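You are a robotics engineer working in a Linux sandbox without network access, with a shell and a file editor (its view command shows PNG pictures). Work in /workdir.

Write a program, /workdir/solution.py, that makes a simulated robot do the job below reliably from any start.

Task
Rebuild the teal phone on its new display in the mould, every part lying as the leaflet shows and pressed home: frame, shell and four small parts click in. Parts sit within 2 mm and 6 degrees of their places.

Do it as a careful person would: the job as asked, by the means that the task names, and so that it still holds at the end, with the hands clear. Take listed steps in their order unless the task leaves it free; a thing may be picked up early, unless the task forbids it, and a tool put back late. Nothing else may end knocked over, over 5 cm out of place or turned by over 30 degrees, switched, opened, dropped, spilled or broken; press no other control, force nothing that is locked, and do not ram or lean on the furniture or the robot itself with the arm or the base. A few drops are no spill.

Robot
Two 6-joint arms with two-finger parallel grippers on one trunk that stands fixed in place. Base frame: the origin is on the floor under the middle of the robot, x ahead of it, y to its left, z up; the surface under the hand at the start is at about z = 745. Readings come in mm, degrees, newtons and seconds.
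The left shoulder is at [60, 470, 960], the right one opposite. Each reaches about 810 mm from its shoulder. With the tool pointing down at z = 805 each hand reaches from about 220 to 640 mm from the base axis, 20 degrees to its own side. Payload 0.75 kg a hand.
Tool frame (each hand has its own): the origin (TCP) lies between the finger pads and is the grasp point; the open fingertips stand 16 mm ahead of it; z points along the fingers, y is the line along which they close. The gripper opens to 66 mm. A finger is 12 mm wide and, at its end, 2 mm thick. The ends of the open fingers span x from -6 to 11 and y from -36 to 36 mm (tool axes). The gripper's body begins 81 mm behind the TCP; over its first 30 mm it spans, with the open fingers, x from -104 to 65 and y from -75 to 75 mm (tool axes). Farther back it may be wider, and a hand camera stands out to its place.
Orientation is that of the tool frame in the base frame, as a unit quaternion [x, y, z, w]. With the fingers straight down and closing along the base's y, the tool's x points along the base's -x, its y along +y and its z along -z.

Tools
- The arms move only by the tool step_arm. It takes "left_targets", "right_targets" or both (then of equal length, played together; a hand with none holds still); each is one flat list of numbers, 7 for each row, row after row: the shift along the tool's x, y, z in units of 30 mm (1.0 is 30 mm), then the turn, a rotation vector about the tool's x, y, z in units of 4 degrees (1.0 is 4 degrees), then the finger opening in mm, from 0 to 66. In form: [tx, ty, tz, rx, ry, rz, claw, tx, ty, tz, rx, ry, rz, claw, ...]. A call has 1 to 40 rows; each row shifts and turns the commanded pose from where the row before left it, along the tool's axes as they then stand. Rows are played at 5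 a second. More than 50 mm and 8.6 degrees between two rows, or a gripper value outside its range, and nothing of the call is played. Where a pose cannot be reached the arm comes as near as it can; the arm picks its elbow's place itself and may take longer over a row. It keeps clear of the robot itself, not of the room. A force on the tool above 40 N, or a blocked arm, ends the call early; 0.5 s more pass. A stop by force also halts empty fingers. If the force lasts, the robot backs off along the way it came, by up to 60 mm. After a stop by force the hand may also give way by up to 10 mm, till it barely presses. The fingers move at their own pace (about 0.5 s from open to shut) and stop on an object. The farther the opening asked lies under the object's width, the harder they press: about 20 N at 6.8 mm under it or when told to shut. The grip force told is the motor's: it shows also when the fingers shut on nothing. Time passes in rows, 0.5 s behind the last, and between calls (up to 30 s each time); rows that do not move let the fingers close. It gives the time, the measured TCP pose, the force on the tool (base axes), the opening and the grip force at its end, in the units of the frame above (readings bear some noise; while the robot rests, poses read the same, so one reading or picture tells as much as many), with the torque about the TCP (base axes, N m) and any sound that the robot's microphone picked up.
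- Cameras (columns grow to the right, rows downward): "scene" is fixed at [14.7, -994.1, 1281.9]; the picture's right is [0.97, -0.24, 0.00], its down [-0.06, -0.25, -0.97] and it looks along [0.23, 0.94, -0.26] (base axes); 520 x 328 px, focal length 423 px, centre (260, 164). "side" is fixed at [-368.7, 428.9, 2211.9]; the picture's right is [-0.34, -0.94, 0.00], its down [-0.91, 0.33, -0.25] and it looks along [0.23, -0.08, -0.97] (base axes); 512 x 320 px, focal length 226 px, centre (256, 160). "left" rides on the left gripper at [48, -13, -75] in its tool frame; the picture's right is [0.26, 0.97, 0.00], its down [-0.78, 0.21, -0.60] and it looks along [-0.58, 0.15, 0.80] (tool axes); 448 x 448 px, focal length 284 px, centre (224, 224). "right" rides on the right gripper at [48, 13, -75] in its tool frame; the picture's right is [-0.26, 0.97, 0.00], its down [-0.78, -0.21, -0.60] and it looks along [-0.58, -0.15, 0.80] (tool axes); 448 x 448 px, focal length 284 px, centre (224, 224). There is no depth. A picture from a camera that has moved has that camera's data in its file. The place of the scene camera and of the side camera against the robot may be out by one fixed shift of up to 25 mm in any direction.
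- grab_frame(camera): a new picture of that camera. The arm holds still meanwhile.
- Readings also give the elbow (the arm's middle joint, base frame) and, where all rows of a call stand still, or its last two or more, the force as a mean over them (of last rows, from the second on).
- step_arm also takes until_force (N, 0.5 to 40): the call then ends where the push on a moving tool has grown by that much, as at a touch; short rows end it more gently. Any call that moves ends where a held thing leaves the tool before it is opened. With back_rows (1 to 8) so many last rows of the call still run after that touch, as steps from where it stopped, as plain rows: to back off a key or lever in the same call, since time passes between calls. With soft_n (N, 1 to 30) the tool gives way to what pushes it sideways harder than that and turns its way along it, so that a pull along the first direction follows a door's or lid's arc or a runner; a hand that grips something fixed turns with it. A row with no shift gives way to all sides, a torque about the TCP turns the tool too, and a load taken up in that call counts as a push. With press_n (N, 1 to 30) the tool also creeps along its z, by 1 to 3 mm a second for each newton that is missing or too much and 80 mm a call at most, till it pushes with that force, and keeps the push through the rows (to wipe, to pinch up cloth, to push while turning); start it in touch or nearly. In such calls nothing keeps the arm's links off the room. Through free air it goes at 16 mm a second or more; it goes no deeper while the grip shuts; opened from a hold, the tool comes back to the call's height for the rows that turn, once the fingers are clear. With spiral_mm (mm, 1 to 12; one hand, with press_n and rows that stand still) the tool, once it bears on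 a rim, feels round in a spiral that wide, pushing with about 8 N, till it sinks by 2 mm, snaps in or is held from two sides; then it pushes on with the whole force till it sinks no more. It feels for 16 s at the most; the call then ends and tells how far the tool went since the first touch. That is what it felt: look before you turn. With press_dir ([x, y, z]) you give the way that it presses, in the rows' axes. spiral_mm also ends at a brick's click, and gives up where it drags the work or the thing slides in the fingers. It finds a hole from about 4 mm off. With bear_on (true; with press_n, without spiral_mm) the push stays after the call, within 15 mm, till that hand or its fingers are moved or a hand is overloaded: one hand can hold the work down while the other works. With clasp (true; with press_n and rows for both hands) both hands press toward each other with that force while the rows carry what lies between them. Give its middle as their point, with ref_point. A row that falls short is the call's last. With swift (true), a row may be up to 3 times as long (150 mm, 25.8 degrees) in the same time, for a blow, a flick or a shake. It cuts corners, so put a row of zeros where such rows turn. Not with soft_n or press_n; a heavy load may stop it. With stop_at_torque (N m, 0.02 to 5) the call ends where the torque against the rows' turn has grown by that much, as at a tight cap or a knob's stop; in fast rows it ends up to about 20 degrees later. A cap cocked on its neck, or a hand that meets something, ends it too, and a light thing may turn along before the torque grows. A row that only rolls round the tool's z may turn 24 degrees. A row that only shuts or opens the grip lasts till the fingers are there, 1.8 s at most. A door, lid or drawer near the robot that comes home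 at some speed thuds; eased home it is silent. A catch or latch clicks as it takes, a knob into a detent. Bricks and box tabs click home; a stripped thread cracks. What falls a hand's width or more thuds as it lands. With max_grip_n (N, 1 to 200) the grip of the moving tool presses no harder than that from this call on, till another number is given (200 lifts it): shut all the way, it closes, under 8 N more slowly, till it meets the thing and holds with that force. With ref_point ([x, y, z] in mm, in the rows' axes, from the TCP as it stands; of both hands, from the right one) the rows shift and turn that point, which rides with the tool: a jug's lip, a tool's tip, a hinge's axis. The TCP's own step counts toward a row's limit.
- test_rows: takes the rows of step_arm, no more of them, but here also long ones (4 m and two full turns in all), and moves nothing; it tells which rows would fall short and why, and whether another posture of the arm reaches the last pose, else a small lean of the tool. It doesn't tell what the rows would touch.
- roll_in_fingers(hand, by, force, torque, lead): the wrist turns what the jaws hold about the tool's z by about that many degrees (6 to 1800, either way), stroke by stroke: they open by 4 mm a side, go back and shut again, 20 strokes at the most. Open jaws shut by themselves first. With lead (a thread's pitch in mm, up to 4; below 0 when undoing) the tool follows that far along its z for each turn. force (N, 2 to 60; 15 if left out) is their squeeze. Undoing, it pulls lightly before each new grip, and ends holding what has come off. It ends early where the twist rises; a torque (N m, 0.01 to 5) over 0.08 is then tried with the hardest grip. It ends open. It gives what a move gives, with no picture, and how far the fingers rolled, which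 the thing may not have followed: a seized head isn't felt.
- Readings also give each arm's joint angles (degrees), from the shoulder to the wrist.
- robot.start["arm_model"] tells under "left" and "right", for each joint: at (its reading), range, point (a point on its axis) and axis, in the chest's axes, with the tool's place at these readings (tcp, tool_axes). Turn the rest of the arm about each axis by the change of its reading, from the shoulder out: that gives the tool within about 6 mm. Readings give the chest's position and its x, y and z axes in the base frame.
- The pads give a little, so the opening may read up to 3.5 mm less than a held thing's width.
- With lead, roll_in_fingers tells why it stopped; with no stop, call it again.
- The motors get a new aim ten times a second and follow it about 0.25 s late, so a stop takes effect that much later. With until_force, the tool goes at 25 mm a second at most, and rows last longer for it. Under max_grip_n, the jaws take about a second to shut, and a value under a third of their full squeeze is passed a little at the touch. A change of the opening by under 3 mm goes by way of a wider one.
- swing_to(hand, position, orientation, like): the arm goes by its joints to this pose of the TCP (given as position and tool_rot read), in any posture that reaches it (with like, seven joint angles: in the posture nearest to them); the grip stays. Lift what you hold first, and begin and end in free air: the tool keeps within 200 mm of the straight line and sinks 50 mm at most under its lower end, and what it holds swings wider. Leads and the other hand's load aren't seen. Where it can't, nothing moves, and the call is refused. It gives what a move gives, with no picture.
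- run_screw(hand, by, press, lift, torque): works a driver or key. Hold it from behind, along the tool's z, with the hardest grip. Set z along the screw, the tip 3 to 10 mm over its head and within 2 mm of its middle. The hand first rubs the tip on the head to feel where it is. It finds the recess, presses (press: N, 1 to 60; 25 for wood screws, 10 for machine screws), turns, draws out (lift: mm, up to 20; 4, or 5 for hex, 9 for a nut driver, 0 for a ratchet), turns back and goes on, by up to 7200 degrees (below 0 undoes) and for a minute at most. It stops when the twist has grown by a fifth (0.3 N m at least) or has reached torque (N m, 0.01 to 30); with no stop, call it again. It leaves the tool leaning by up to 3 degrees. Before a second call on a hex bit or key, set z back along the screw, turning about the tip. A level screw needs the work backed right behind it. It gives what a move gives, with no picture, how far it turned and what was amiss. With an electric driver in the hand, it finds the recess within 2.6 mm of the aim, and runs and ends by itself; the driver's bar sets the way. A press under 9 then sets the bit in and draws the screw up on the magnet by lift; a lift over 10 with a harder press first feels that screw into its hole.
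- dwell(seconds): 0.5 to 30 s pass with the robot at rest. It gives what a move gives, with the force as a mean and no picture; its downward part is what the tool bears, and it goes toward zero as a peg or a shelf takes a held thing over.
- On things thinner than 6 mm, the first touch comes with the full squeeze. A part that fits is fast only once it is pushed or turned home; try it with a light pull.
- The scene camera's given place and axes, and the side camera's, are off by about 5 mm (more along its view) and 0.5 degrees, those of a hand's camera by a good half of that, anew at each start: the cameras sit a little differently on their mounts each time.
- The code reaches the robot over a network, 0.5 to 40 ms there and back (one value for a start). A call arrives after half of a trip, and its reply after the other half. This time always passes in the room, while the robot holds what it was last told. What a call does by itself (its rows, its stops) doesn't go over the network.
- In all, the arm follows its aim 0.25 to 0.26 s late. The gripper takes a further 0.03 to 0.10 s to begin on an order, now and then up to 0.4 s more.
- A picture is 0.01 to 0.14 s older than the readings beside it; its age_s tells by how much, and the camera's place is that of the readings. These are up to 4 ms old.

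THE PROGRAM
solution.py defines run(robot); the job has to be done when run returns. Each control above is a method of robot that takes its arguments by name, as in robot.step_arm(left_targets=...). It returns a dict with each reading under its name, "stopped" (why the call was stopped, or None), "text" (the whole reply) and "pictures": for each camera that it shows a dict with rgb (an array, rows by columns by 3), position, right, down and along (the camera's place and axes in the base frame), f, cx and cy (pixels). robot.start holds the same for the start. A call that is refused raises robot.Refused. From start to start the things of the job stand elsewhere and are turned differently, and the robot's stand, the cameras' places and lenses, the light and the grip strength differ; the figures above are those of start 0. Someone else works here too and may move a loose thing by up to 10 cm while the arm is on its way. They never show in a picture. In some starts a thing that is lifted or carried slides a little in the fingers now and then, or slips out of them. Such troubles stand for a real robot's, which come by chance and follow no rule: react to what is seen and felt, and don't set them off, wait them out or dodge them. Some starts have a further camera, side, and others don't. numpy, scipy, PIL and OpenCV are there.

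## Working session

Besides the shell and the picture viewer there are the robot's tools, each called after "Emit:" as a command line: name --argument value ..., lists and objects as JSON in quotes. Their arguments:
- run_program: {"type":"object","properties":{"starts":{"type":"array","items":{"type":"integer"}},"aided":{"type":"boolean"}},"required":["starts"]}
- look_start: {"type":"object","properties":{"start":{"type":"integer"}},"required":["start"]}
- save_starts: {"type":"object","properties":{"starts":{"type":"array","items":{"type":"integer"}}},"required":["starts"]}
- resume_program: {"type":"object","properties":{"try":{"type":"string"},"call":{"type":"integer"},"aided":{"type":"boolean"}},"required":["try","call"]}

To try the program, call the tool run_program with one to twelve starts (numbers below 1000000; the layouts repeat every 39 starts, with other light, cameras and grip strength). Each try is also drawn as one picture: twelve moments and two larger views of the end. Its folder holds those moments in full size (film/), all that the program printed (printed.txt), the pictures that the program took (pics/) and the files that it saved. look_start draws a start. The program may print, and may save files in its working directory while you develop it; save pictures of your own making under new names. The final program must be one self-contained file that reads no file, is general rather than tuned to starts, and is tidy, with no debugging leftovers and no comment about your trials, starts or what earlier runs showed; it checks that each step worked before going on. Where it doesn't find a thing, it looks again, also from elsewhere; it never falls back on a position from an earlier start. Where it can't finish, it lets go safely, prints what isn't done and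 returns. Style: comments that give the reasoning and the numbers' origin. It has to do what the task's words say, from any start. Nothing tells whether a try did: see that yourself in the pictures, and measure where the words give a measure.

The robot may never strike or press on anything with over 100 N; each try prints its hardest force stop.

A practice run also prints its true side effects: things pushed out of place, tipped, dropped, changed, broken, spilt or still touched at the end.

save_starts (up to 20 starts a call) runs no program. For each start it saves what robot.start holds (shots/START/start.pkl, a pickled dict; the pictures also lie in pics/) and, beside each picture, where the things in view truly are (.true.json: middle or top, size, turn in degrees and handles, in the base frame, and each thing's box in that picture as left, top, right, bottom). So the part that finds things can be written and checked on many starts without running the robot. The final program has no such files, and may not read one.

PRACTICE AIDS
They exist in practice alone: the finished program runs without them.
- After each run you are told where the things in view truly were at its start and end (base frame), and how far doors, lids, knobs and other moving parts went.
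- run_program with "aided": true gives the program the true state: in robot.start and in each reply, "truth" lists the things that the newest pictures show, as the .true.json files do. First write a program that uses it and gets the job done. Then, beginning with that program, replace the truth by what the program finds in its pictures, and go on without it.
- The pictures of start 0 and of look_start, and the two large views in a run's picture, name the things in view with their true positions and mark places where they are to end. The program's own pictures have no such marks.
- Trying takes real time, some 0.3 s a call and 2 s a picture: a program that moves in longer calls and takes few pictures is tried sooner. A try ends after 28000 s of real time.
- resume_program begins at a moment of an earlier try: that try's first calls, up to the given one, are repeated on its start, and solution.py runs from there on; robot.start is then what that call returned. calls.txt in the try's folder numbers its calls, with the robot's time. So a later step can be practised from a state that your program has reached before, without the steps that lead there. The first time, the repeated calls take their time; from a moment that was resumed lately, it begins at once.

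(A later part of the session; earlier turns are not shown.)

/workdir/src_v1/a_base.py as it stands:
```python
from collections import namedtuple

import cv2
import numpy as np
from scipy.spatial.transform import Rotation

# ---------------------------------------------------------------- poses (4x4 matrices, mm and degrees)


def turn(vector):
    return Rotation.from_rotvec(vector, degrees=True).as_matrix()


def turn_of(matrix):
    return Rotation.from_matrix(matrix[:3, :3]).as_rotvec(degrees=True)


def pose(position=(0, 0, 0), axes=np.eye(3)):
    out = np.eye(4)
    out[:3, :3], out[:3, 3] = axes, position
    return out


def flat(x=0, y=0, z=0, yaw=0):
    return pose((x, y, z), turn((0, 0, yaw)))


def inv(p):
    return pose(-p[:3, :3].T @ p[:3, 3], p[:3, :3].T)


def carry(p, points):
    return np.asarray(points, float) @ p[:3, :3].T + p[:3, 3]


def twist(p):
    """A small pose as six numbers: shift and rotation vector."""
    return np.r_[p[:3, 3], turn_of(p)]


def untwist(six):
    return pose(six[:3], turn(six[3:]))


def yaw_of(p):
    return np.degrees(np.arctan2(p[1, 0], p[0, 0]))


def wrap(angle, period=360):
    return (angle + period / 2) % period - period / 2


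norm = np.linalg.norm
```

```bash
cd /workdir && for s in 30 32 33 34 36; do grep -A200 REVIEW runs/036_start$s/log.txt | grep INSPECT | head -7 | cut -c1-170; echo; done; python3 nu.py 036
```

```text
1367 1406s INSPECT vib 0.79 [-0.06 0.33 -0.38 -0.08 3.63 0.00] 0.33 4 T [306.0, 19.0, 772.0] yaw -88.0 tilt 0 [770.0, 774.0]
1375 1421s INSPECT selfie 0.51 [-0.04 0.41 -0.01 2.12 2.12 -3.22] 0.65 4 T [272.0, 16.0, 773.0] yaw -87.0 tilt 0 [770.0, 775.0]
1383 1435s INSPECT ear 0.91 [-0.10 -0.23 0.19 0.10 4.25 -0.36] 0.25 4 T [289.0, 18.0, 772.0] yaw -86.0 tilt 0 [770.0, 774.0]
1391 1451s INSPECT charge 0.64 [-1.09 -1.32 -0.15 1.60 2.61 -11.9] 3.62 4 T [295.0, -86.0, 772.0] yaw -98.0 tilt 1 [770.0, 774.0]
1399 1466s INSPECT charge 0.66 [-1.06 -1.30 -0.09 1.29 1.94 -11.8] 3.58 4 T [295.0, -86.0, 772.0] yaw -98.0 tilt 1 [770.0, 774.0]
1450 1554s INSPECT charge 0.50 [-0.44 -1.24 1.34 0.84 0.51 -11.9] 3.54 4 T [297.0, -89.0, 776.0] yaw -97.0 tilt 2 [774.0, 779.0]
1486 1616s INSPECT charge 0.53 [-0.94 -1.28 1.59 0.02 1.85 -11.7] 3.54 4 T [296.0, -88.0, 776.0] yaw -97.0 tilt 2 [774.0, 779.0]

1083 980s INSPECT vib 0.76 [-0.47 -0.11 -0.29 0.09 2.13 0.00] 0.48 4 T [294.0, 10.0, 772.0] yaw -100.0 tilt 0 [770.0, 774.0]
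1091 994s INSPECT selfie 0.62 [0.18 -0.07 0.03 -1.61 -3.65 0.21] 0.20 4 T [260.0, 9.0, 773.0] yaw -89.0 tilt 0 [770.0, 775.0]
1099 1009s INSPECT ear 0.93 [-0.14 -0.17 0.17 0.63 3.50 0.45] 0.23 4 T [277.0, 9.0, 772.0] yaw -89.0 tilt 0 [770.0, 774.0]
1107 1022s INSPECT charge 0.77 [0.30 0.27 0.15 -0.55 1.49 0.21] 0.41 4 T [279.0, -96.0, 772.0] yaw -88.0 tilt 0 [770.0, 774.0]
1115 1037s INSPECT jack 0.79 [-0.39 0.09 0.23 2.77 -1.14 2.09] 0.59 4 T [297.0, -98.0, 772.0] yaw -89.0 tilt 0 [770.0, 775.0]
1224 1135s INSPECT shell 0.68 [0.59 0.06 -0.71 0.27 -0.08 -0.20] 0.69 4 T [276.0, -47.0, 774.0] yaw -89.0 tilt 0 [770.0, 778.0]
1306 1209s INSPECT glass 0.84 [-0.54 0.06 0.73 2.11 1.81 0.00] 0.54 4 T [289.0, -6.0, 779.0] yaw -90.0 tilt 0 [778.0, 781.0]

1108 1038s INSPECT vib 0.82 [-0.04 0.32 -0.35 2.26 0.60 0.00] 0.32 4 T [287.0, 9.0, 772.0] yaw -84.0 tilt 0 [770.0, 774.0]
1116 1052s INSPECT selfie 0.49 [0.10 -0.19 -0.05 -0.11 1.13 0.14] 0.20 4 T [254.0, 7.0, 773.0] yaw -86.0 tilt 0 [770.0, 775.0]
1124 1066s INSPECT ear 0.86 [-0.02 -0.21 0.28 0.11 5.20 0.43] 0.33 4 T [271.0, 8.0, 772.0] yaw -87.0 tilt 0 [770.0, 774.0]
1132 1080s INSPECT charge 0.72 [0.32 -0.31 0.22 0.55 0.88 0.67] 0.46 4 T [276.0, -97.0, 772.0] yaw -86.0 tilt 0 [770.0, 774.0]
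1140 1095s INSPECT jack 0.87 [-0.41 0.35 0.03 0.33 -1.72 0.89] 0.58 4 T [294.0, -98.0, 772.0] yaw -87.0 tilt 0 [770.0, 775.0]
1227 1174s INSPECT shell 0.77 [0.19 0.31 0.29 0.22 -0.15 -0.32] 0.66 4 T [271.0, -47.0, 775.0] yaw -87.0 tilt 0 [772.0, 779.0]
1247 1196s INSPECT shell 0.76 [0.40 0.02 -0.86 0.15 -0.13 -0.25] 0.53 4 T [271.0, -48.0, 774.0] yaw -87.0 tilt 0 [770.0, 778.0]

1105 1018s INSPECT vib 0.74 [-0.35 0.18 -0.35 2.20 0.83 0.00] 0.35 4 T [300.0, 24.0, 772.0] yaw -75.0 tilt 0 [770.0, 774.0]
1113 1032s INSPECT selfie 0.54 [-0.19 -0.48 -0.03 -0.95 1.66 0.88] 0.55 4 T [266.0, 21.0, 773.0] yaw -85.0 tilt 0 [770.0, 775.0]
1121 1045s INSPECT ear 0.92 [-0.46 -0.15 0.25 1.29 6.63 0.74] 0.56 4 T [283.0, 22.0, 772.0] yaw -85.0 tilt 0 [770.0, 774.0]
1129 1059s INSPECT charge 0.74 [0.02 -0.66 0.17 -1.00 0.67 -2.81] 1.16 4 T [291.0, -82.0, 772.0] yaw -88.0 tilt 0 [770.0, 774.0]
1137 1074s INSPECT jack 0.82 [-0.11 0.32 0.03 -0.97 -1.01 1.82] 0.60 4 T [310.0, -83.0, 772.0] yaw -85.0 tilt 0 [770.0, 775.0]
1258 1182s INSPECT shell 0.59 [0.24 -0.10 0.45 0.42 -0.17 0.06] 0.27 4 T [286.0, -34.0, 775.0] yaw -85.0 tilt 0 [772.0, 779.0]
1279 1205s INSPECT shell 0.57 [0.40 -0.14 -0.63 0.34 0.34 0.36] 0.62 4 T [285.0, -33.0, 774.0] yaw -85.0 tilt 0 [770.0, 778.0]

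1108 1009s INSPECT vib 0.81 [-0.76 0.08 -0.22 2.01 2.25 0.00] 0.76 4 T [302.0, 15.0, 772.0] yaw -64.0 tilt 0 [770.0, 774.0]
1116 1023s INSPECT selfie 0.59 [-0.05 -0.23 -0.21 -1.05 -1.57 1.35] 0.32 4 T [268.0, 12.0, 773.0] yaw -85.0 tilt 0 [770.0, 775.0]
1124 1037s INSPECT ear 0.88 [-0.33 -0.40 0.25 0.59 5.45 0.51] 0.46 4 T [285.0, 13.0, 772.0] yaw -86.0 tilt 0 [770.0, 774.0]
1132 1051s INSPECT charge 0.76 [0.00 -0.73 0.15 0.36 1.56 -3.21] 1.31 4 T [291.0, -92.0, 772.0] yaw -89.0 tilt 0 [770.0, 774.0]
1140 1066s INSPECT jack 0.74 [-0.51 0.47 0.20 3.51 -0.47 0.74] 0.58 4 T [310.0, -93.0, 772.0] yaw -86.0 tilt 0 [770.0, 775.0]
1249 1166s INSPECT shell 0.65 [0.10 0.19 0.23 0.22 -0.39 -0.18] 0.40 4 T [286.0, -43.0, 775.0] yaw -86.0 tilt 0 [772.0, 779.0]
1270 1188s INSPECT shell 0.61 [-0.07 0.30 -0.92 0.21 -0.43 -0.15] 0.47 4 T [287.0, -43.0, 774.0] yaw -86.0 tilt 0 [770.0, 778.0]

036_start30
    vib G>H >H
    selfie G>H >H
    ear G>(-1.0,-1.8)t7 G>H >H
    charge G>H >H >H GS>(-0.4,-1.2)t2 GS>(-0.9,-1.3)t2 MS>H GS>(-0.8,-1.1)t3
    jack G!*t!!t*t!*t*t>H
036_start32
    vib G>H >H
    selfie G>H >H
    ear G>H >H
    cam G*!*t>H
    charge G>H >H
    jack G>H >H
    glass G>(-0.5,0.1)t0 *t>H
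036_start33
    vib G>H >H
    selfie G>H >H
    ear G>H >H
    charge G>H >H
    jack GSG>(-1.1,-0.2)t6 nP>H >H
    shell G>(0.2,0.3)t0 *t>H
036_start34
    vib G>(-1.0,1.3)t14 nP>H >H
    selfie G>H >H
    ear G>H >H
    charge G>H >H
    jack G>H >H
    shell G>(0.2,-0.1)t0 *t>H
036_start35
    ear G>(-0.7,-1.2)t6 G>H
036_start36
    vib G>H >H
    selfie G>H >H
    ear G>H >H
    charge G>H >H
    jack G>H >H
    shell G>(0.1,0.2)t0 *t>H
```

```bash
cd /workdir && cat src/a_base.py src/b_arm.py src/c_model.py
```

```text
import copy
from collections import namedtuple
from contextlib import suppress
from functools import cache
from itertools import islice

import cv2
import numpy as np
from scipy.sparse import coo_matrix, csgraph
from scipy.spatial.transform import Rotation

# ---------------------------------------------------------------- poses (4x4 matrices, mm and degrees)


def turn(vector):
    return Rotation.from_rotvec(vector, degrees=True).as_matrix()


def turn_of(matrix):
    return Rotation.from_matrix(matrix[:3, :3]).as_rotvec(degrees=True)


def pose(position=(0, 0, 0), axes=np.eye(3)):
    out = np.eye(4)
    out[:3, :3], out[:3, 3] = axes, position
    return out


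def flat(x=0, y=0, z=0, yaw=0):
    return pose((x, y, z), turn((0, 0, yaw)))


def inv(p):
    return pose(-p[:3, :3].T @ p[:3, 3], p[:3, :3].T)


def carry(p, points):
    return np.asarray(points, float) @ p[:3, :3].T + p[:3, 3]


def twist(p):
    """A small pose as six numbers: shift and rotation vector."""
    return np.r_[p[:3, 3], turn_of(p)]


def untwist(six):
    return pose(six[:3], turn(six[3:]))


def yaw_of(p):
    return np.degrees(np.arctan2(p[1, 0], p[0, 0]))


def tilt_of(p):
    return np.degrees(np.arccos(np.clip(p[2, 2], -1, 1)))


def level(place):
    return flat(*place[:3, 3], yaw_of(place))


def wrap(angle, period=360):
    return (angle + period / 2) % period - period / 2


norm = np.linalg.norm

# ---------------------------------------------------------------- the arms

# Link lengths and joint ranges as robot.start['arm_model'] gives them; all joints are counted as on the right arm.
UPPER_ARM, FOREARM, HAND = np.array([59.55, 0, 300]), 300, 199.7
LOWEST, HIGHEST = np.array([-175, -104, 2, -175, -105, -175]), np.array([175, 70, 178, 175, 126, 175])
STIFFNESS = np.array([1.5, 4.6, 3.9, 0.3, 0.8, 0.2])  # N m for each degree that a joint trails its command
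STICTION = np.array([0.13, 0.87, 0.3, 0.1, 0.15, 0.15])  # degrees that its command must lead before a joint turns
DOWN = turn((0, 180, 0))


class Trouble(Exception):
    """A step can't be finished as planned."""


class Astray(Trouble):
    """The part in work has slipped or isn't where it was; the argument is its last known pose."""


class Stuck(Exception):
    """A step can't be finished at all."""


class Arm:
    """One arm as its readings tell it, and the pose it was last commanded to."""

    def __init__(self, robot, side):
        self.robot, self.side = robot, side
        self.mirror = 1 if side == 'right' else -1
        self.shoulder = np.array(robot.start['chest position']) + (60, -470 * self.mirror, 0)
        self.grip, self.snaps, self.pops = 66, 0, 0  # how often a clip has been heard to take, and to spring open
        self.part = self.held = self.span = None  # the part in the fingers, its pose in the tool, and the opening then
        self.note(robot.start)
        self.command = self.pose

    def note(self, reply):
        name = self.side + '_'
        self.pose = pose(reply[name + 'position'], Rotation.from_quat(reply[name + 'tool_rot']).as_matrix())
        self.force, self.opening = np.array(reply[name + 'contact_force']), reply[name + 'opening']
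        self.listen(reply)

    def listen(self, reply):
        heard = ' '.join(line for line in reply['text'].split('\n') if line.startswith('heard'))
        self.snaps, self.pops = self.snaps + heard.count('snap'), self.pops + heard.count('pop')

    @property
    def sounds(self):
        return self.snaps + self.pops

    def order(self, control, **arguments):
        """Make a move, take in the reply, and raise what went wrong."""
        try:
            reply = control(**arguments)
        except self.robot.Refused as refusal:
            self.command = self.pose
            raise Trouble(str(refusal)) from None
        self.note(reply)
        stopped = reply.get('stopped') or ''
        if stopped:
            self.command = self.pose
        if self.part and ('left the tool' in stopped or self.opening < self.span - 2.5):
            self.part = None
            raise Astray(self.pose @ self.held)
        if stopped and 'left the tool' not in stopped:
            raise Trouble(stopped)

    def forward(self, joints):
        """The tool's pose at these joint angles."""
        upper = pose(self.shoulder, turn((0, 0, joints[0])) @ turn((0, joints[1], 0)))
        wrist = pose((0, 0, FOREARM), Rotation.from_euler('ZYZ', joints[3:], degrees=True).as_matrix())
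        return upper @ pose(UPPER_ARM, turn((0, joints[2], 0))) @ wrist @ flat(z=HAND)

    def gearing(self, joints, point):
        """How the tool shifts at this point, and turns, for a degree of each joint."""
        back = inv(self.forward(joints)) @ pose(point)
        return np.array([twist(pose(-point) @ self.forward(joints + k) @ back) * 100 for k in np.eye(6) / 100]).T

    def joints(self, tool):
        """Joint angles for a tool pose, elbow up."""
        wrist = tool[:3, 3] - HAND * tool[:3, 2] - self.shoulder
        upper, crank = norm(UPPER_ARM), np.arctan2(UPPER_ARM[0], UPPER_ARM[2])
        cosine = (wrist @ wrist - upper ** 2 - FOREARM ** 2) / (2 * upper * FOREARM)
        if cosine > 1:
            raise Trouble('out of reach')
        bend = np.arccos(cosine)
        rise = np.arctan2(norm(wrist[:2]), wrist[2]) - np.arctan2(FOREARM * np.sin(bend), upper + FOREARM * cosine)
        waist, shoulder, elbow = np.degrees([np.arctan2(wrist[1], wrist[0]), rise - crank, bend + crank])
        forearm = turn((0, 0, waist)) @ turn((0, shoulder + elbow, 0))
        return np.r_[waist, shoulder, elbow, Rotation.from_matrix(forearm.T @ tool[:3, :3]).as_euler('ZYZ', degrees=True)]

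    def weightless(self, joints):
        """The command that holds the joints at these angles with no help from their friction."""
        upper, fore, hand = np.sin(np.radians([joints[1] + 11, joints[1] + joints[2], joints[1] + joints[2] + joints[4]]))
        return joints - (0, 1.6 * upper, 0.42 * fore, 0, 0.3 * hand, 0)  # degrees that each link sags when level

    def spare(self, tool):
        """How far (mm) the wrist stays within the arm's stretch; small too where a joint nears its end."""
        stretch = norm(UPPER_ARM) + FOREARM - norm(tool[:3, 3] - HAND * tool[:3, 2] - self.shoulder)
        if stretch <= 0:
            return stretch
        joints = self.joints(tool)
        return min(stretch, 4 * min((joints - LOWEST).min(), (HIGHEST - joints).min(), joints[4] - 8))

    def outward(self, point):
        """The level direction from the shoulder to a point."""
        way = (point - self.shoulder) * (1, 1, 0)
        return way / norm(way)

    def play(self, poses, **options):
        """Command these poses, a row each."""
        rows = []
        for step in poses:
            rows += [*twist(inv(self.command) @ step) / (30, 30, 30, 4, 4, 4), self.grip]
            self.command = step
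        for k in range(0, len(rows), 7 * 40):
            self.order(self.robot.step_arm, **{self.side + '_targets': [float(x) for x in rows[k:k + 7 * 40]]}, **options)

    def line(self, goal, pace=45):
        """Rows along a straight line from the present command, at most pace mm and 7 degrees each."""
        start = self.command
        change, wrist = inv(start) @ goal, self.joints(goal)[5] - self.joints(start)[5]
        roll = np.degrees(np.arctan2(change[1, 0] - change[0, 1], change[0, 0] + change[1, 1]))
        roll = wrist + wrap(roll - wrist)  # the way round that keeps the last joint in its range
        shift, tilt = goal[:3, 3] - start[:3, 3], turn_of(goal @ flat(yaw=-roll) @ inv(start))
        count = int(np.ceil(max(norm(shift) / pace, (norm(tilt) + abs(roll)) / 7.5, 1)))
        return [pose(start[:3, 3] + shift * k, turn(tilt * k) @ start[:3, :3] @ turn((0, 0, roll * k)))
                for k in np.arange(1, count + 1) / count]

    def swing(self, goal):
        """Go to a pose by the joints. This hits their angles several times more exactly than rows do."""
        like = np.insert(self.joints(goal) * (self.mirror, 1, 1, self.mirror, 1, self.mirror), 2, 0)
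        self.command = goal
        self.order(self.robot.swing_to, hand=self.side, position=goal[:3, 3].tolist(), like=like.tolist(),
                   orientation=Rotation.from_matrix(goal[:3, :3]).as_quat().tolist())
# ---------------------------------------------------------------- shapes


def outline(x, y, length, width, radius, spacing=None):
    """Points round a rounded rectangle, anticlockwise, with their outward normals.

    Without spacing these are the polygon's corners; with it, evenly spread samples of its edge."""
    radius = min(radius, length / 2, width / 2)
    half = np.array([length / 2 - radius, width / 2 - radius])
    corners = half * np.array([[1, 1], [-1, 1], [-1, -1], [1, -1], [1, 1]])
    points, normals = [], []
    for k in range(4):
        if spacing:
            arc = round(radius * np.pi / 2 / spacing + 0.2)
            side = round(norm(corners[k + 1] - corners[k]) / spacing)
            angles = k + (np.arange(arc) + 0.5) / max(arc, 1)
            steps = (np.arange(side) + 1) / (side + 1)
        else:
            angles, steps = k + np.linspace(0, 1, 6 if radius else 1), []
        for angle, step in [(a, 0) for a in angles] + [(k + 1, s) for s in steps]:
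            normal = np.array([np.cos(angle * np.pi / 2), np.sin(angle * np.pi / 2)])
            points.append(corners[k] + step * (corners[k + 1] - corners[k]) + radius * normal)
            normals.append(normal)
    return np.reshape(points, (-1, 2)) + (x, y), np.reshape(normals, (-1, 2))


def lifted(points, z):
    return np.c_[points, np.full(len(points), float(z))]


def lattice(length, width, spacing):
    """Points spread evenly over a rectangle round the origin."""
    x, y = ((np.arange(n) + 0.5) / n * side - side / 2 for side in (length, width) for n in [max(1, round(side / spacing))])
    return np.stack(np.meshgrid(x, y, indexing='ij'), -1).reshape(-1, 2)


class Slab:
    """An upright block with a rounded-rectangle plan; with wall it is a rim round a pocket.

    edges names the edges that are crisp enough to measure on: t(op), f(oot), i(nner top), j (inner foot)."""

    def __init__(self, x, y, length, width, radius, z0, z1, top, side=None, wall=0, edges='t'):
        self.plan, self.z0, self.z1, self.wall, self.edges = (x, y, length, width, radius), z0, z1, wall, edges
        self.top, self.side = top, side or tuple(0.55 * c for c in top)
        inner = (x, y, length - 2 * wall, width - 2 * wall, max(radius - wall, 0.01 * radius))
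        outer = outline(*self.plan)[0]
        self.corners, self.radius = np.r_[lifted(outer, z0), lifted(outer, z1)], np.hypot(length, width) / 2
        self.lids, self.flanks = [lifted(outer, z1)], []
        rings = [outer]
        if wall:
            hole = outline(*inner)[0]
            rings.append(hole[::-1])
            self.lids = [lifted([outer[k - 1], outer[k], hole[k], hole[k - 1]], z1) for k in range(len(outer))]
        if z1 > z0:
            self.flanks = [np.r_[lifted([r[k - 1], r[k]], z0), lifted([r[k], r[k - 1]], z1)]
                           for r in rings for k in range(len(r))]
        spacing = np.clip((length + width) / 30, 1.2, 3)
        samples = [np.zeros((0, 7))]
        for kind in edges:
            points, normals = outline(*(inner if kind in 'ij' else self.plan), spacing)
            normals = -normals if kind in 'ij' else normals
            foot = kind in 'fj'
            samples.append(np.c_[lifted(points, z0 if foot else z1), lifted(normals, 0), np.full(len(points), foot)])
        self.samples = np.concatenate(samples)

    def covers(self, points):
        x, y, length, width, radius = self.plan
        beyond = np.abs(points - (x, y)) - (length / 2 - radius, width / 2 - radius)
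        distance = norm(np.maximum(beyond, 0), axis=-1) + np.minimum(beyond.max(-1), 0) - radius
        return (distance <= 0) & (distance > -(self.wall or np.inf))
```

```bash
cd /workdir && cat src/g_bench.py; head -12 src/d_things.py
```

```text
# ---------------------------------------------------------------- what is where

LYING = spread(1.5, 1.5, 0.02, 0.02, 0.02, 5)  # leeway of a part that lies flat where it is expected
PROPPED = spread(1.5, 1.5, 1.5, 6, 6, 5)  # and of one that may lean on something
NAMES = dict(panels='panel rest', modules='module rest', mould='mould', display='display', frame='mid frame',
             vib='vibration motor', selfie='selfie camera', ear='earpiece', main='main board', shield='shield lid',
             cam='main camera', charge='charging board', speaker='loudspeaker', jack='headphone jack', batt='battery',
             shell='shell', glass='camera glass')


class Bench:
    """Which parts lie on or by each station, posed in its axes; and how the hands find them."""

    def __init__(self):
        self.parts = {station: {part: flat(*at, PEDESTAL) for part, at in parts.items()}
                      for station, parts in WAITING.items()}
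        self.route, self.references = None, []  # the last route surveyed, and each picture of it with its tool pose
        self.blocks = {}  # parts that don't lie face up; the pose listed for them is the block's
        self.finds = []  # where the part in work was taken to be after each search
        self.combed = set()  # the patches of the table searched since it was last held

    def station_of(self, part):
        return next((station for station in STATIONS if part in self.parts[station]), None)

    def pose_of(self, hand, part):
        station = self.station_of(part)
        return hand.place[station] @ self.parts[station][part]

    def corners_of(self, hand, part, scale=1):
        return carry(self.pose_of(hand, part), scale * np.concatenate([slab.corners for slab in self.shape(part)]))

    def shape(self, part):
        return [self.blocks[part].slab] if part in self.blocks else SHAPES[part]

    def bodies(self, station, without=None):
        lying = [(self.shape(part), at) for part, at in self.parts[station].items() if part != without]
        return [(SHAPES[station], np.eye(4))] + lying + [(SHAPES['posts'], np.eye(4))] * (station == 'mould')

    def sight(self, hand, station, near):
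        """Seek a station in a new picture, round a point, and look again from right over it. Tells whether it was found."""
        view, bodies, before = hand.look(), self.bodies(station), hand.place.get(station)
        # The bare mould, and an emptied rest, look much the same turned round; but nothing turns them far.
        yaws = np.arange(-180, 0 if station == 'mould' else 180, 8) if before is None else yaw_of(before) + np.arange(-48, 49, 8)
        place, score = search(view, bodies, near, 0.7 * PEDESTAL, radius(station) + 12, 220, yaws, 3)
        log('sight', station, score, place[:3, 3], yaw_of(place))
        if score < 0.4 or not on_mat(place[:3, 3], -20):
            return False
        hand.loosen(station, 15, 6, 3 * (before is None))
        hand.place[station] = flat(*place[:2, 3], (place if before is None else before)[2, 3], yaw_of(place))
        if not hand.fix(view, station, bodies):
            return False
        hand.travel(hand.vantage(hand.place[station][:3, 3], 250))
        return hand.fix(hand.look(), station, bodies)

    def locate(self, hand, station, *spots):
        """Look over these spots, and then round about them, until the station is found."""
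        hand.grip = hand.grip if hand.part else 66
        for near in (np.r_[np.add(spot, aside), TABLE] for aside in ((0, 0), (-60, 100), (-60, -100), (100, 0)) for spot in spots):
            if hand.spare(hand.vantage(near, 330)) > 5:
                hand.travel(hand.vantage(near, 330))
                known = dict(hand.place), hand.bias.copy(), hand.doubt.copy()
                if self.sight(hand, station, near):
                    hand.unsure.discard(station)
                    return
                hand.place, hand.bias, hand.doubt = known  # nothing is learnt from a false sighting
        raise Trouble(f'the {NAMES[station]} was not found')

    def watch(self, hand, station, without=None):
        """Take a picture at a station and learn from it, leaving out the body with these corners, which may have moved.

        Gives the view, its camera posed in the station's axes, and whether the station was recognised."""
        view = hand.look()
        if without is not None:
            view.hide(without)
        hand.loosen(station, 0.2, 0.1)
        known = hand.fix(view, station, self.bodies(station))
        view.hidden, view.camera = view.fingers, inv(hand.place[station]) @ view.camera
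        return view, known

    def confirm(self, hand, station, without=None):
        """Watch a station that has to be there."""
        view, known = self.watch(hand, station, without)
        if not known:
            hand.unsure.add(station)
            raise Trouble(f'the {NAMES[station]} is not where it was')
        return view

    def measure(self, views, station, part, at, leeway, reaches=(7, 3, 2)):
        """Fit one part, expected at this pose in a station's axes, in pictures. Gives its pose and the fit."""
        bodies = self.bodies(station, part)
        fit = align(views, bodies + [(self.shape(part), at)], [len(bodies)], at, leeway, reaches)
        log('measure', part, fit.share, fit.count, twist(inv(at) @ fit.motion @ at))
        return fit.motion @ at, fit

    def follow_phone(self, views):
        """The phone has some play between the mould's posts: measure where it now lies."""
        lying = self.parts['mould']
        fit = align(views, self.bodies('mould'), range(1, len(lying) + 1), np.eye(4), spread(0.3, 0.3, 0.02, 0.02, 0.02, 0.2), (2, 2))
        log('phone', fit.share, twist(fit.motion))
        if fit.share > 0.6:
            lying.update({part: fit.motion @ at for part, at in lying.items()})

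    def surroundings(self, hand, without=None):
        """All that a hand knows of, posed in its own axes."""
        return [(slabs, place @ at) for station, place in hand.place.items() for slabs, at in self.bodies(station, without)]

    def relief(self, hand, without):
        return Relief(self.surroundings(hand, without), np.mean([place[2, 3] for place in hand.place.values()]))

    def survey(self, hand, part, route):
        """Take pictures along the route that a part is to go. Should it slip, it shows as the difference."""
        distance = 150 + 1.7 * radius(part)
        spacing = 0.42 * distance  # so that every spot is seen from two or three sides
        if length_of(route) < spacing:
            sideways = np.cross((0, 0, 1), hand.outward(np.r_[route[0], 0]))[:2]
            route = route.mean(0) + np.outer((-0.5, 0.5), spacing * sideways)
        self.route, self.references, hand.grip = route, [], 66
        for point in along(route, int(np.ceil(length_of(route) / spacing - 0.01)) + 1)[::-1]:
            tool = hand.vantage(np.r_[point, TABLE + 15], distance)
            hand.travel(tool, TABLE + 60, max_grip_n=200)
            view = hand.look()
            view.hide(self.corners_of(hand, part, 1.2))
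            self.references.append((tool, view))

    def seek(self, hand, part, last, convincing):
        """Search for a part gone astray where it was last known to be, and along its route. Tells whether it was found."""
        stray, bodies, hand.grip = Stray(part, self.relief(hand, part)), self.surroundings(hand), 66
        for tool, before in self.references:
            hand.travel(tool, TABLE + 60, max_grip_n=200)
            stray.add(hand.look(), bodies, before)
        guesses, (score, there) = stray.guesses(along(self.route, 6), 70), stray.guesses([last[:2, 3]], 4)[0]
        if all(norm((guess - there)[:2, 3]) > 4 for _, guess in guesses):
            guesses.insert(sum(other > score + 3 for other, _ in guesses), (max(score, 0), there))
        return any(self.examine(hand, stray, guess, last, convincing) for score, guess in guesses if score > -1.3)

    def comb(self, hand, part, last):
        """Search the table as far as a hand reaches, from near to far, since a disc may roll a long way."""
        relief, bodies, hand.grip = self.relief(hand, part), self.surroundings(hand), 66
        for centre in mat_points(115, last):
            patch, stray = (hand.side, *centre), Stray(part, relief)
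            if patch in self.combed or hand.spare(gripping(flat(*centre, TABLE), 0)) < -45:
                continue
            self.combed.add(patch)
            for side in (-30, 30):
                tool = hand.vantage(np.r_[centre + (0, side), TABLE + 15], 190 + 1.7 * radius(part))
                if hand.spare(tool) > 5:
                    hand.travel(tool, TABLE + 60)
                    stray.add(hand.look(), bodies)
            if stray.views and any(self.examine(hand, stray, guess, last) for score, guess in stray.guesses([centre], 70) if score > 1.5):
                return True
        return False

    def close_up(self, hand, part, place, relief):
        """Pictures of a place from two sides, their cameras posed in the nearest station's axes; and that station."""
        station = min(hand.place, key=lambda name: norm((hand.place[name] - place)[:2, 3]))
        outward, views, hand.grip = hand.outward(place[:3, 3]), [], 66
        height = max(place[2, 3] + 22 + radius(part) / 2, relief.under(part, level(place), 45).max() + 12)
        for side in (-80, 80):
            over = gripping(flat(*place[:2, 3], height), np.degrees(np.arctan2(outward[1], outward[0])) + side) @ flat(x=12)
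            if hand.spare(over) < 5:
                over = hand.vantage(place[:3, 3] + side / 3 * np.cross((0, 0, 1), outward), 130 + radius(part))
            hand.travel(over, TABLE + 45)
            views.append(self.watch(hand, station, corners(part, place))[0])
        return views, station

    def examine(self, hand, stray, guess, last, convincing=9.5):
        """Look at a guess closely, and note the part if it is there."""
        part, stray = stray.part, copy.copy(stray)
        log('guess', part, 0., guess[:3, 3], yaw_of(guess), tilt_of(guess), truth(part))
        if not on_mat(guess[:3, 3]) or hand.spare(gripping(flat(*guess[:3, 3]), 0)) < 12:
            return False
        views, station = self.close_up(hand, part, guess, stray.relief)
        for view in views:
            close = copy.copy(view)
            close.camera = hand.place[station] @ view.camera
            stray.add(close, self.surroundings(hand))
        score, guess = stray.guesses([guess[:2, 3]], 4 + radius(part) / 4)[0]
        log('close', part, score, guess[:3, 3], yaw_of(guess), tilt_of(guess))
        if tilt_of(guess) < 60:  # of the turns at which it looks the same, take the one nearest to how it was held
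            guess = guess @ flat(yaw=wrap(yaw_of(guess) - yaw_of(last), REPEATS.get(part, 360)) + yaw_of(last) - yaw_of(guess))
        # Clutter offers up to 12 edge points' worth by chance, and more is asked where the part was sought in vain before.
        # A small part that lies askew may show its edges poorly, and then a convincing score must do.
        failures = sum(norm(guess[:2, 3] - spot) < 6 for spot in self.finds)
        sure = radius(part) < 20 and score > convincing + 2 * failures
        return score > -0.3 and self.note(hand, part, guess, views, station, stray.relief, 0 if sure else 12 + 6 * failures)

    def verify(self, hand, part, place):
        """See whether a part lies as it was laid down, and if so note it."""
        relief = self.relief(hand, part)
        return self.note(hand, part, place, *self.close_up(hand, part, place, relief), relief, 3.5)

    def note(self, hand, part, place, views, station, relief, least):
        """List a stray part with a station, if at least so much of its edges shows in these pictures at about this pose."""
        to_station = inv(hand.place[station])
        self.blocks.pop(part, None)
        if tilt_of(place) > 60:
            self.blocks[part], place = as_block(part, place)
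        measured, fit = self.measure(views, station, part, to_station @ place, spread(1, 1, 1, 5, 5, 5), (5, 3, 2))
        shown = fit.share * fit.count * (fit.share > 0.35)
        if shown < least:
            return False
        if shown > 3.5:
            place = hand.place[station] @ measured
        # What is within the errors of lying flat on the ground does lie so.
        ground = relief.under(part, level(place), -0.5)
        lying = flat(*place[:2, 3], ground.max(), yaw_of(place))
        off = (corners(part, place) - corners(part, lying))[:, 2]
        if np.ptp(off) < 2 and abs(off.mean()) < 2.5 or radius(part) < 20 and np.ptp(ground) < 1.3:
            place = lying
        log('STRAY', part, station, place[:3, 3], turn_of(flat(yaw=-yaw_of(place)) @ place), yaw_of(place), self.blocks[part].on_side if part in self.blocks else 'up', truth(part))
        self.parts[station][part] = to_station @ place
        self.finds.append(place[:2, 3])
        return True
GREEN, BLUE, BEIGE = (74, 115, 71), (90, 120, 145), (160, 154, 138)
METAL, GREY, DARK, BLACK = (170, 172, 170), (130, 132, 132), (54, 55, 55), (25, 25, 25)
RED, ORANGE, YELLOW, GOLD, TEAL = (132, 48, 43), (168, 105, 56), (192, 155, 48), (165, 138, 68), (44, 98, 104)
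BOARD, NAVY, PALE, IVORY = (51, 90, 60), (50, 62, 102), (170, 173, 172), (185, 184, 167)


def mark(x, y, length, width, z, colour, radius=0, edges='t'):
    return Slab(x, y, length, width, radius, z, z, colour, edges=edges)


def disc(x, y, diameter, z, colour, edges='t'):
    return mark(x, y, diameter, diameter, z, colour, diameter / 2, edges)
```

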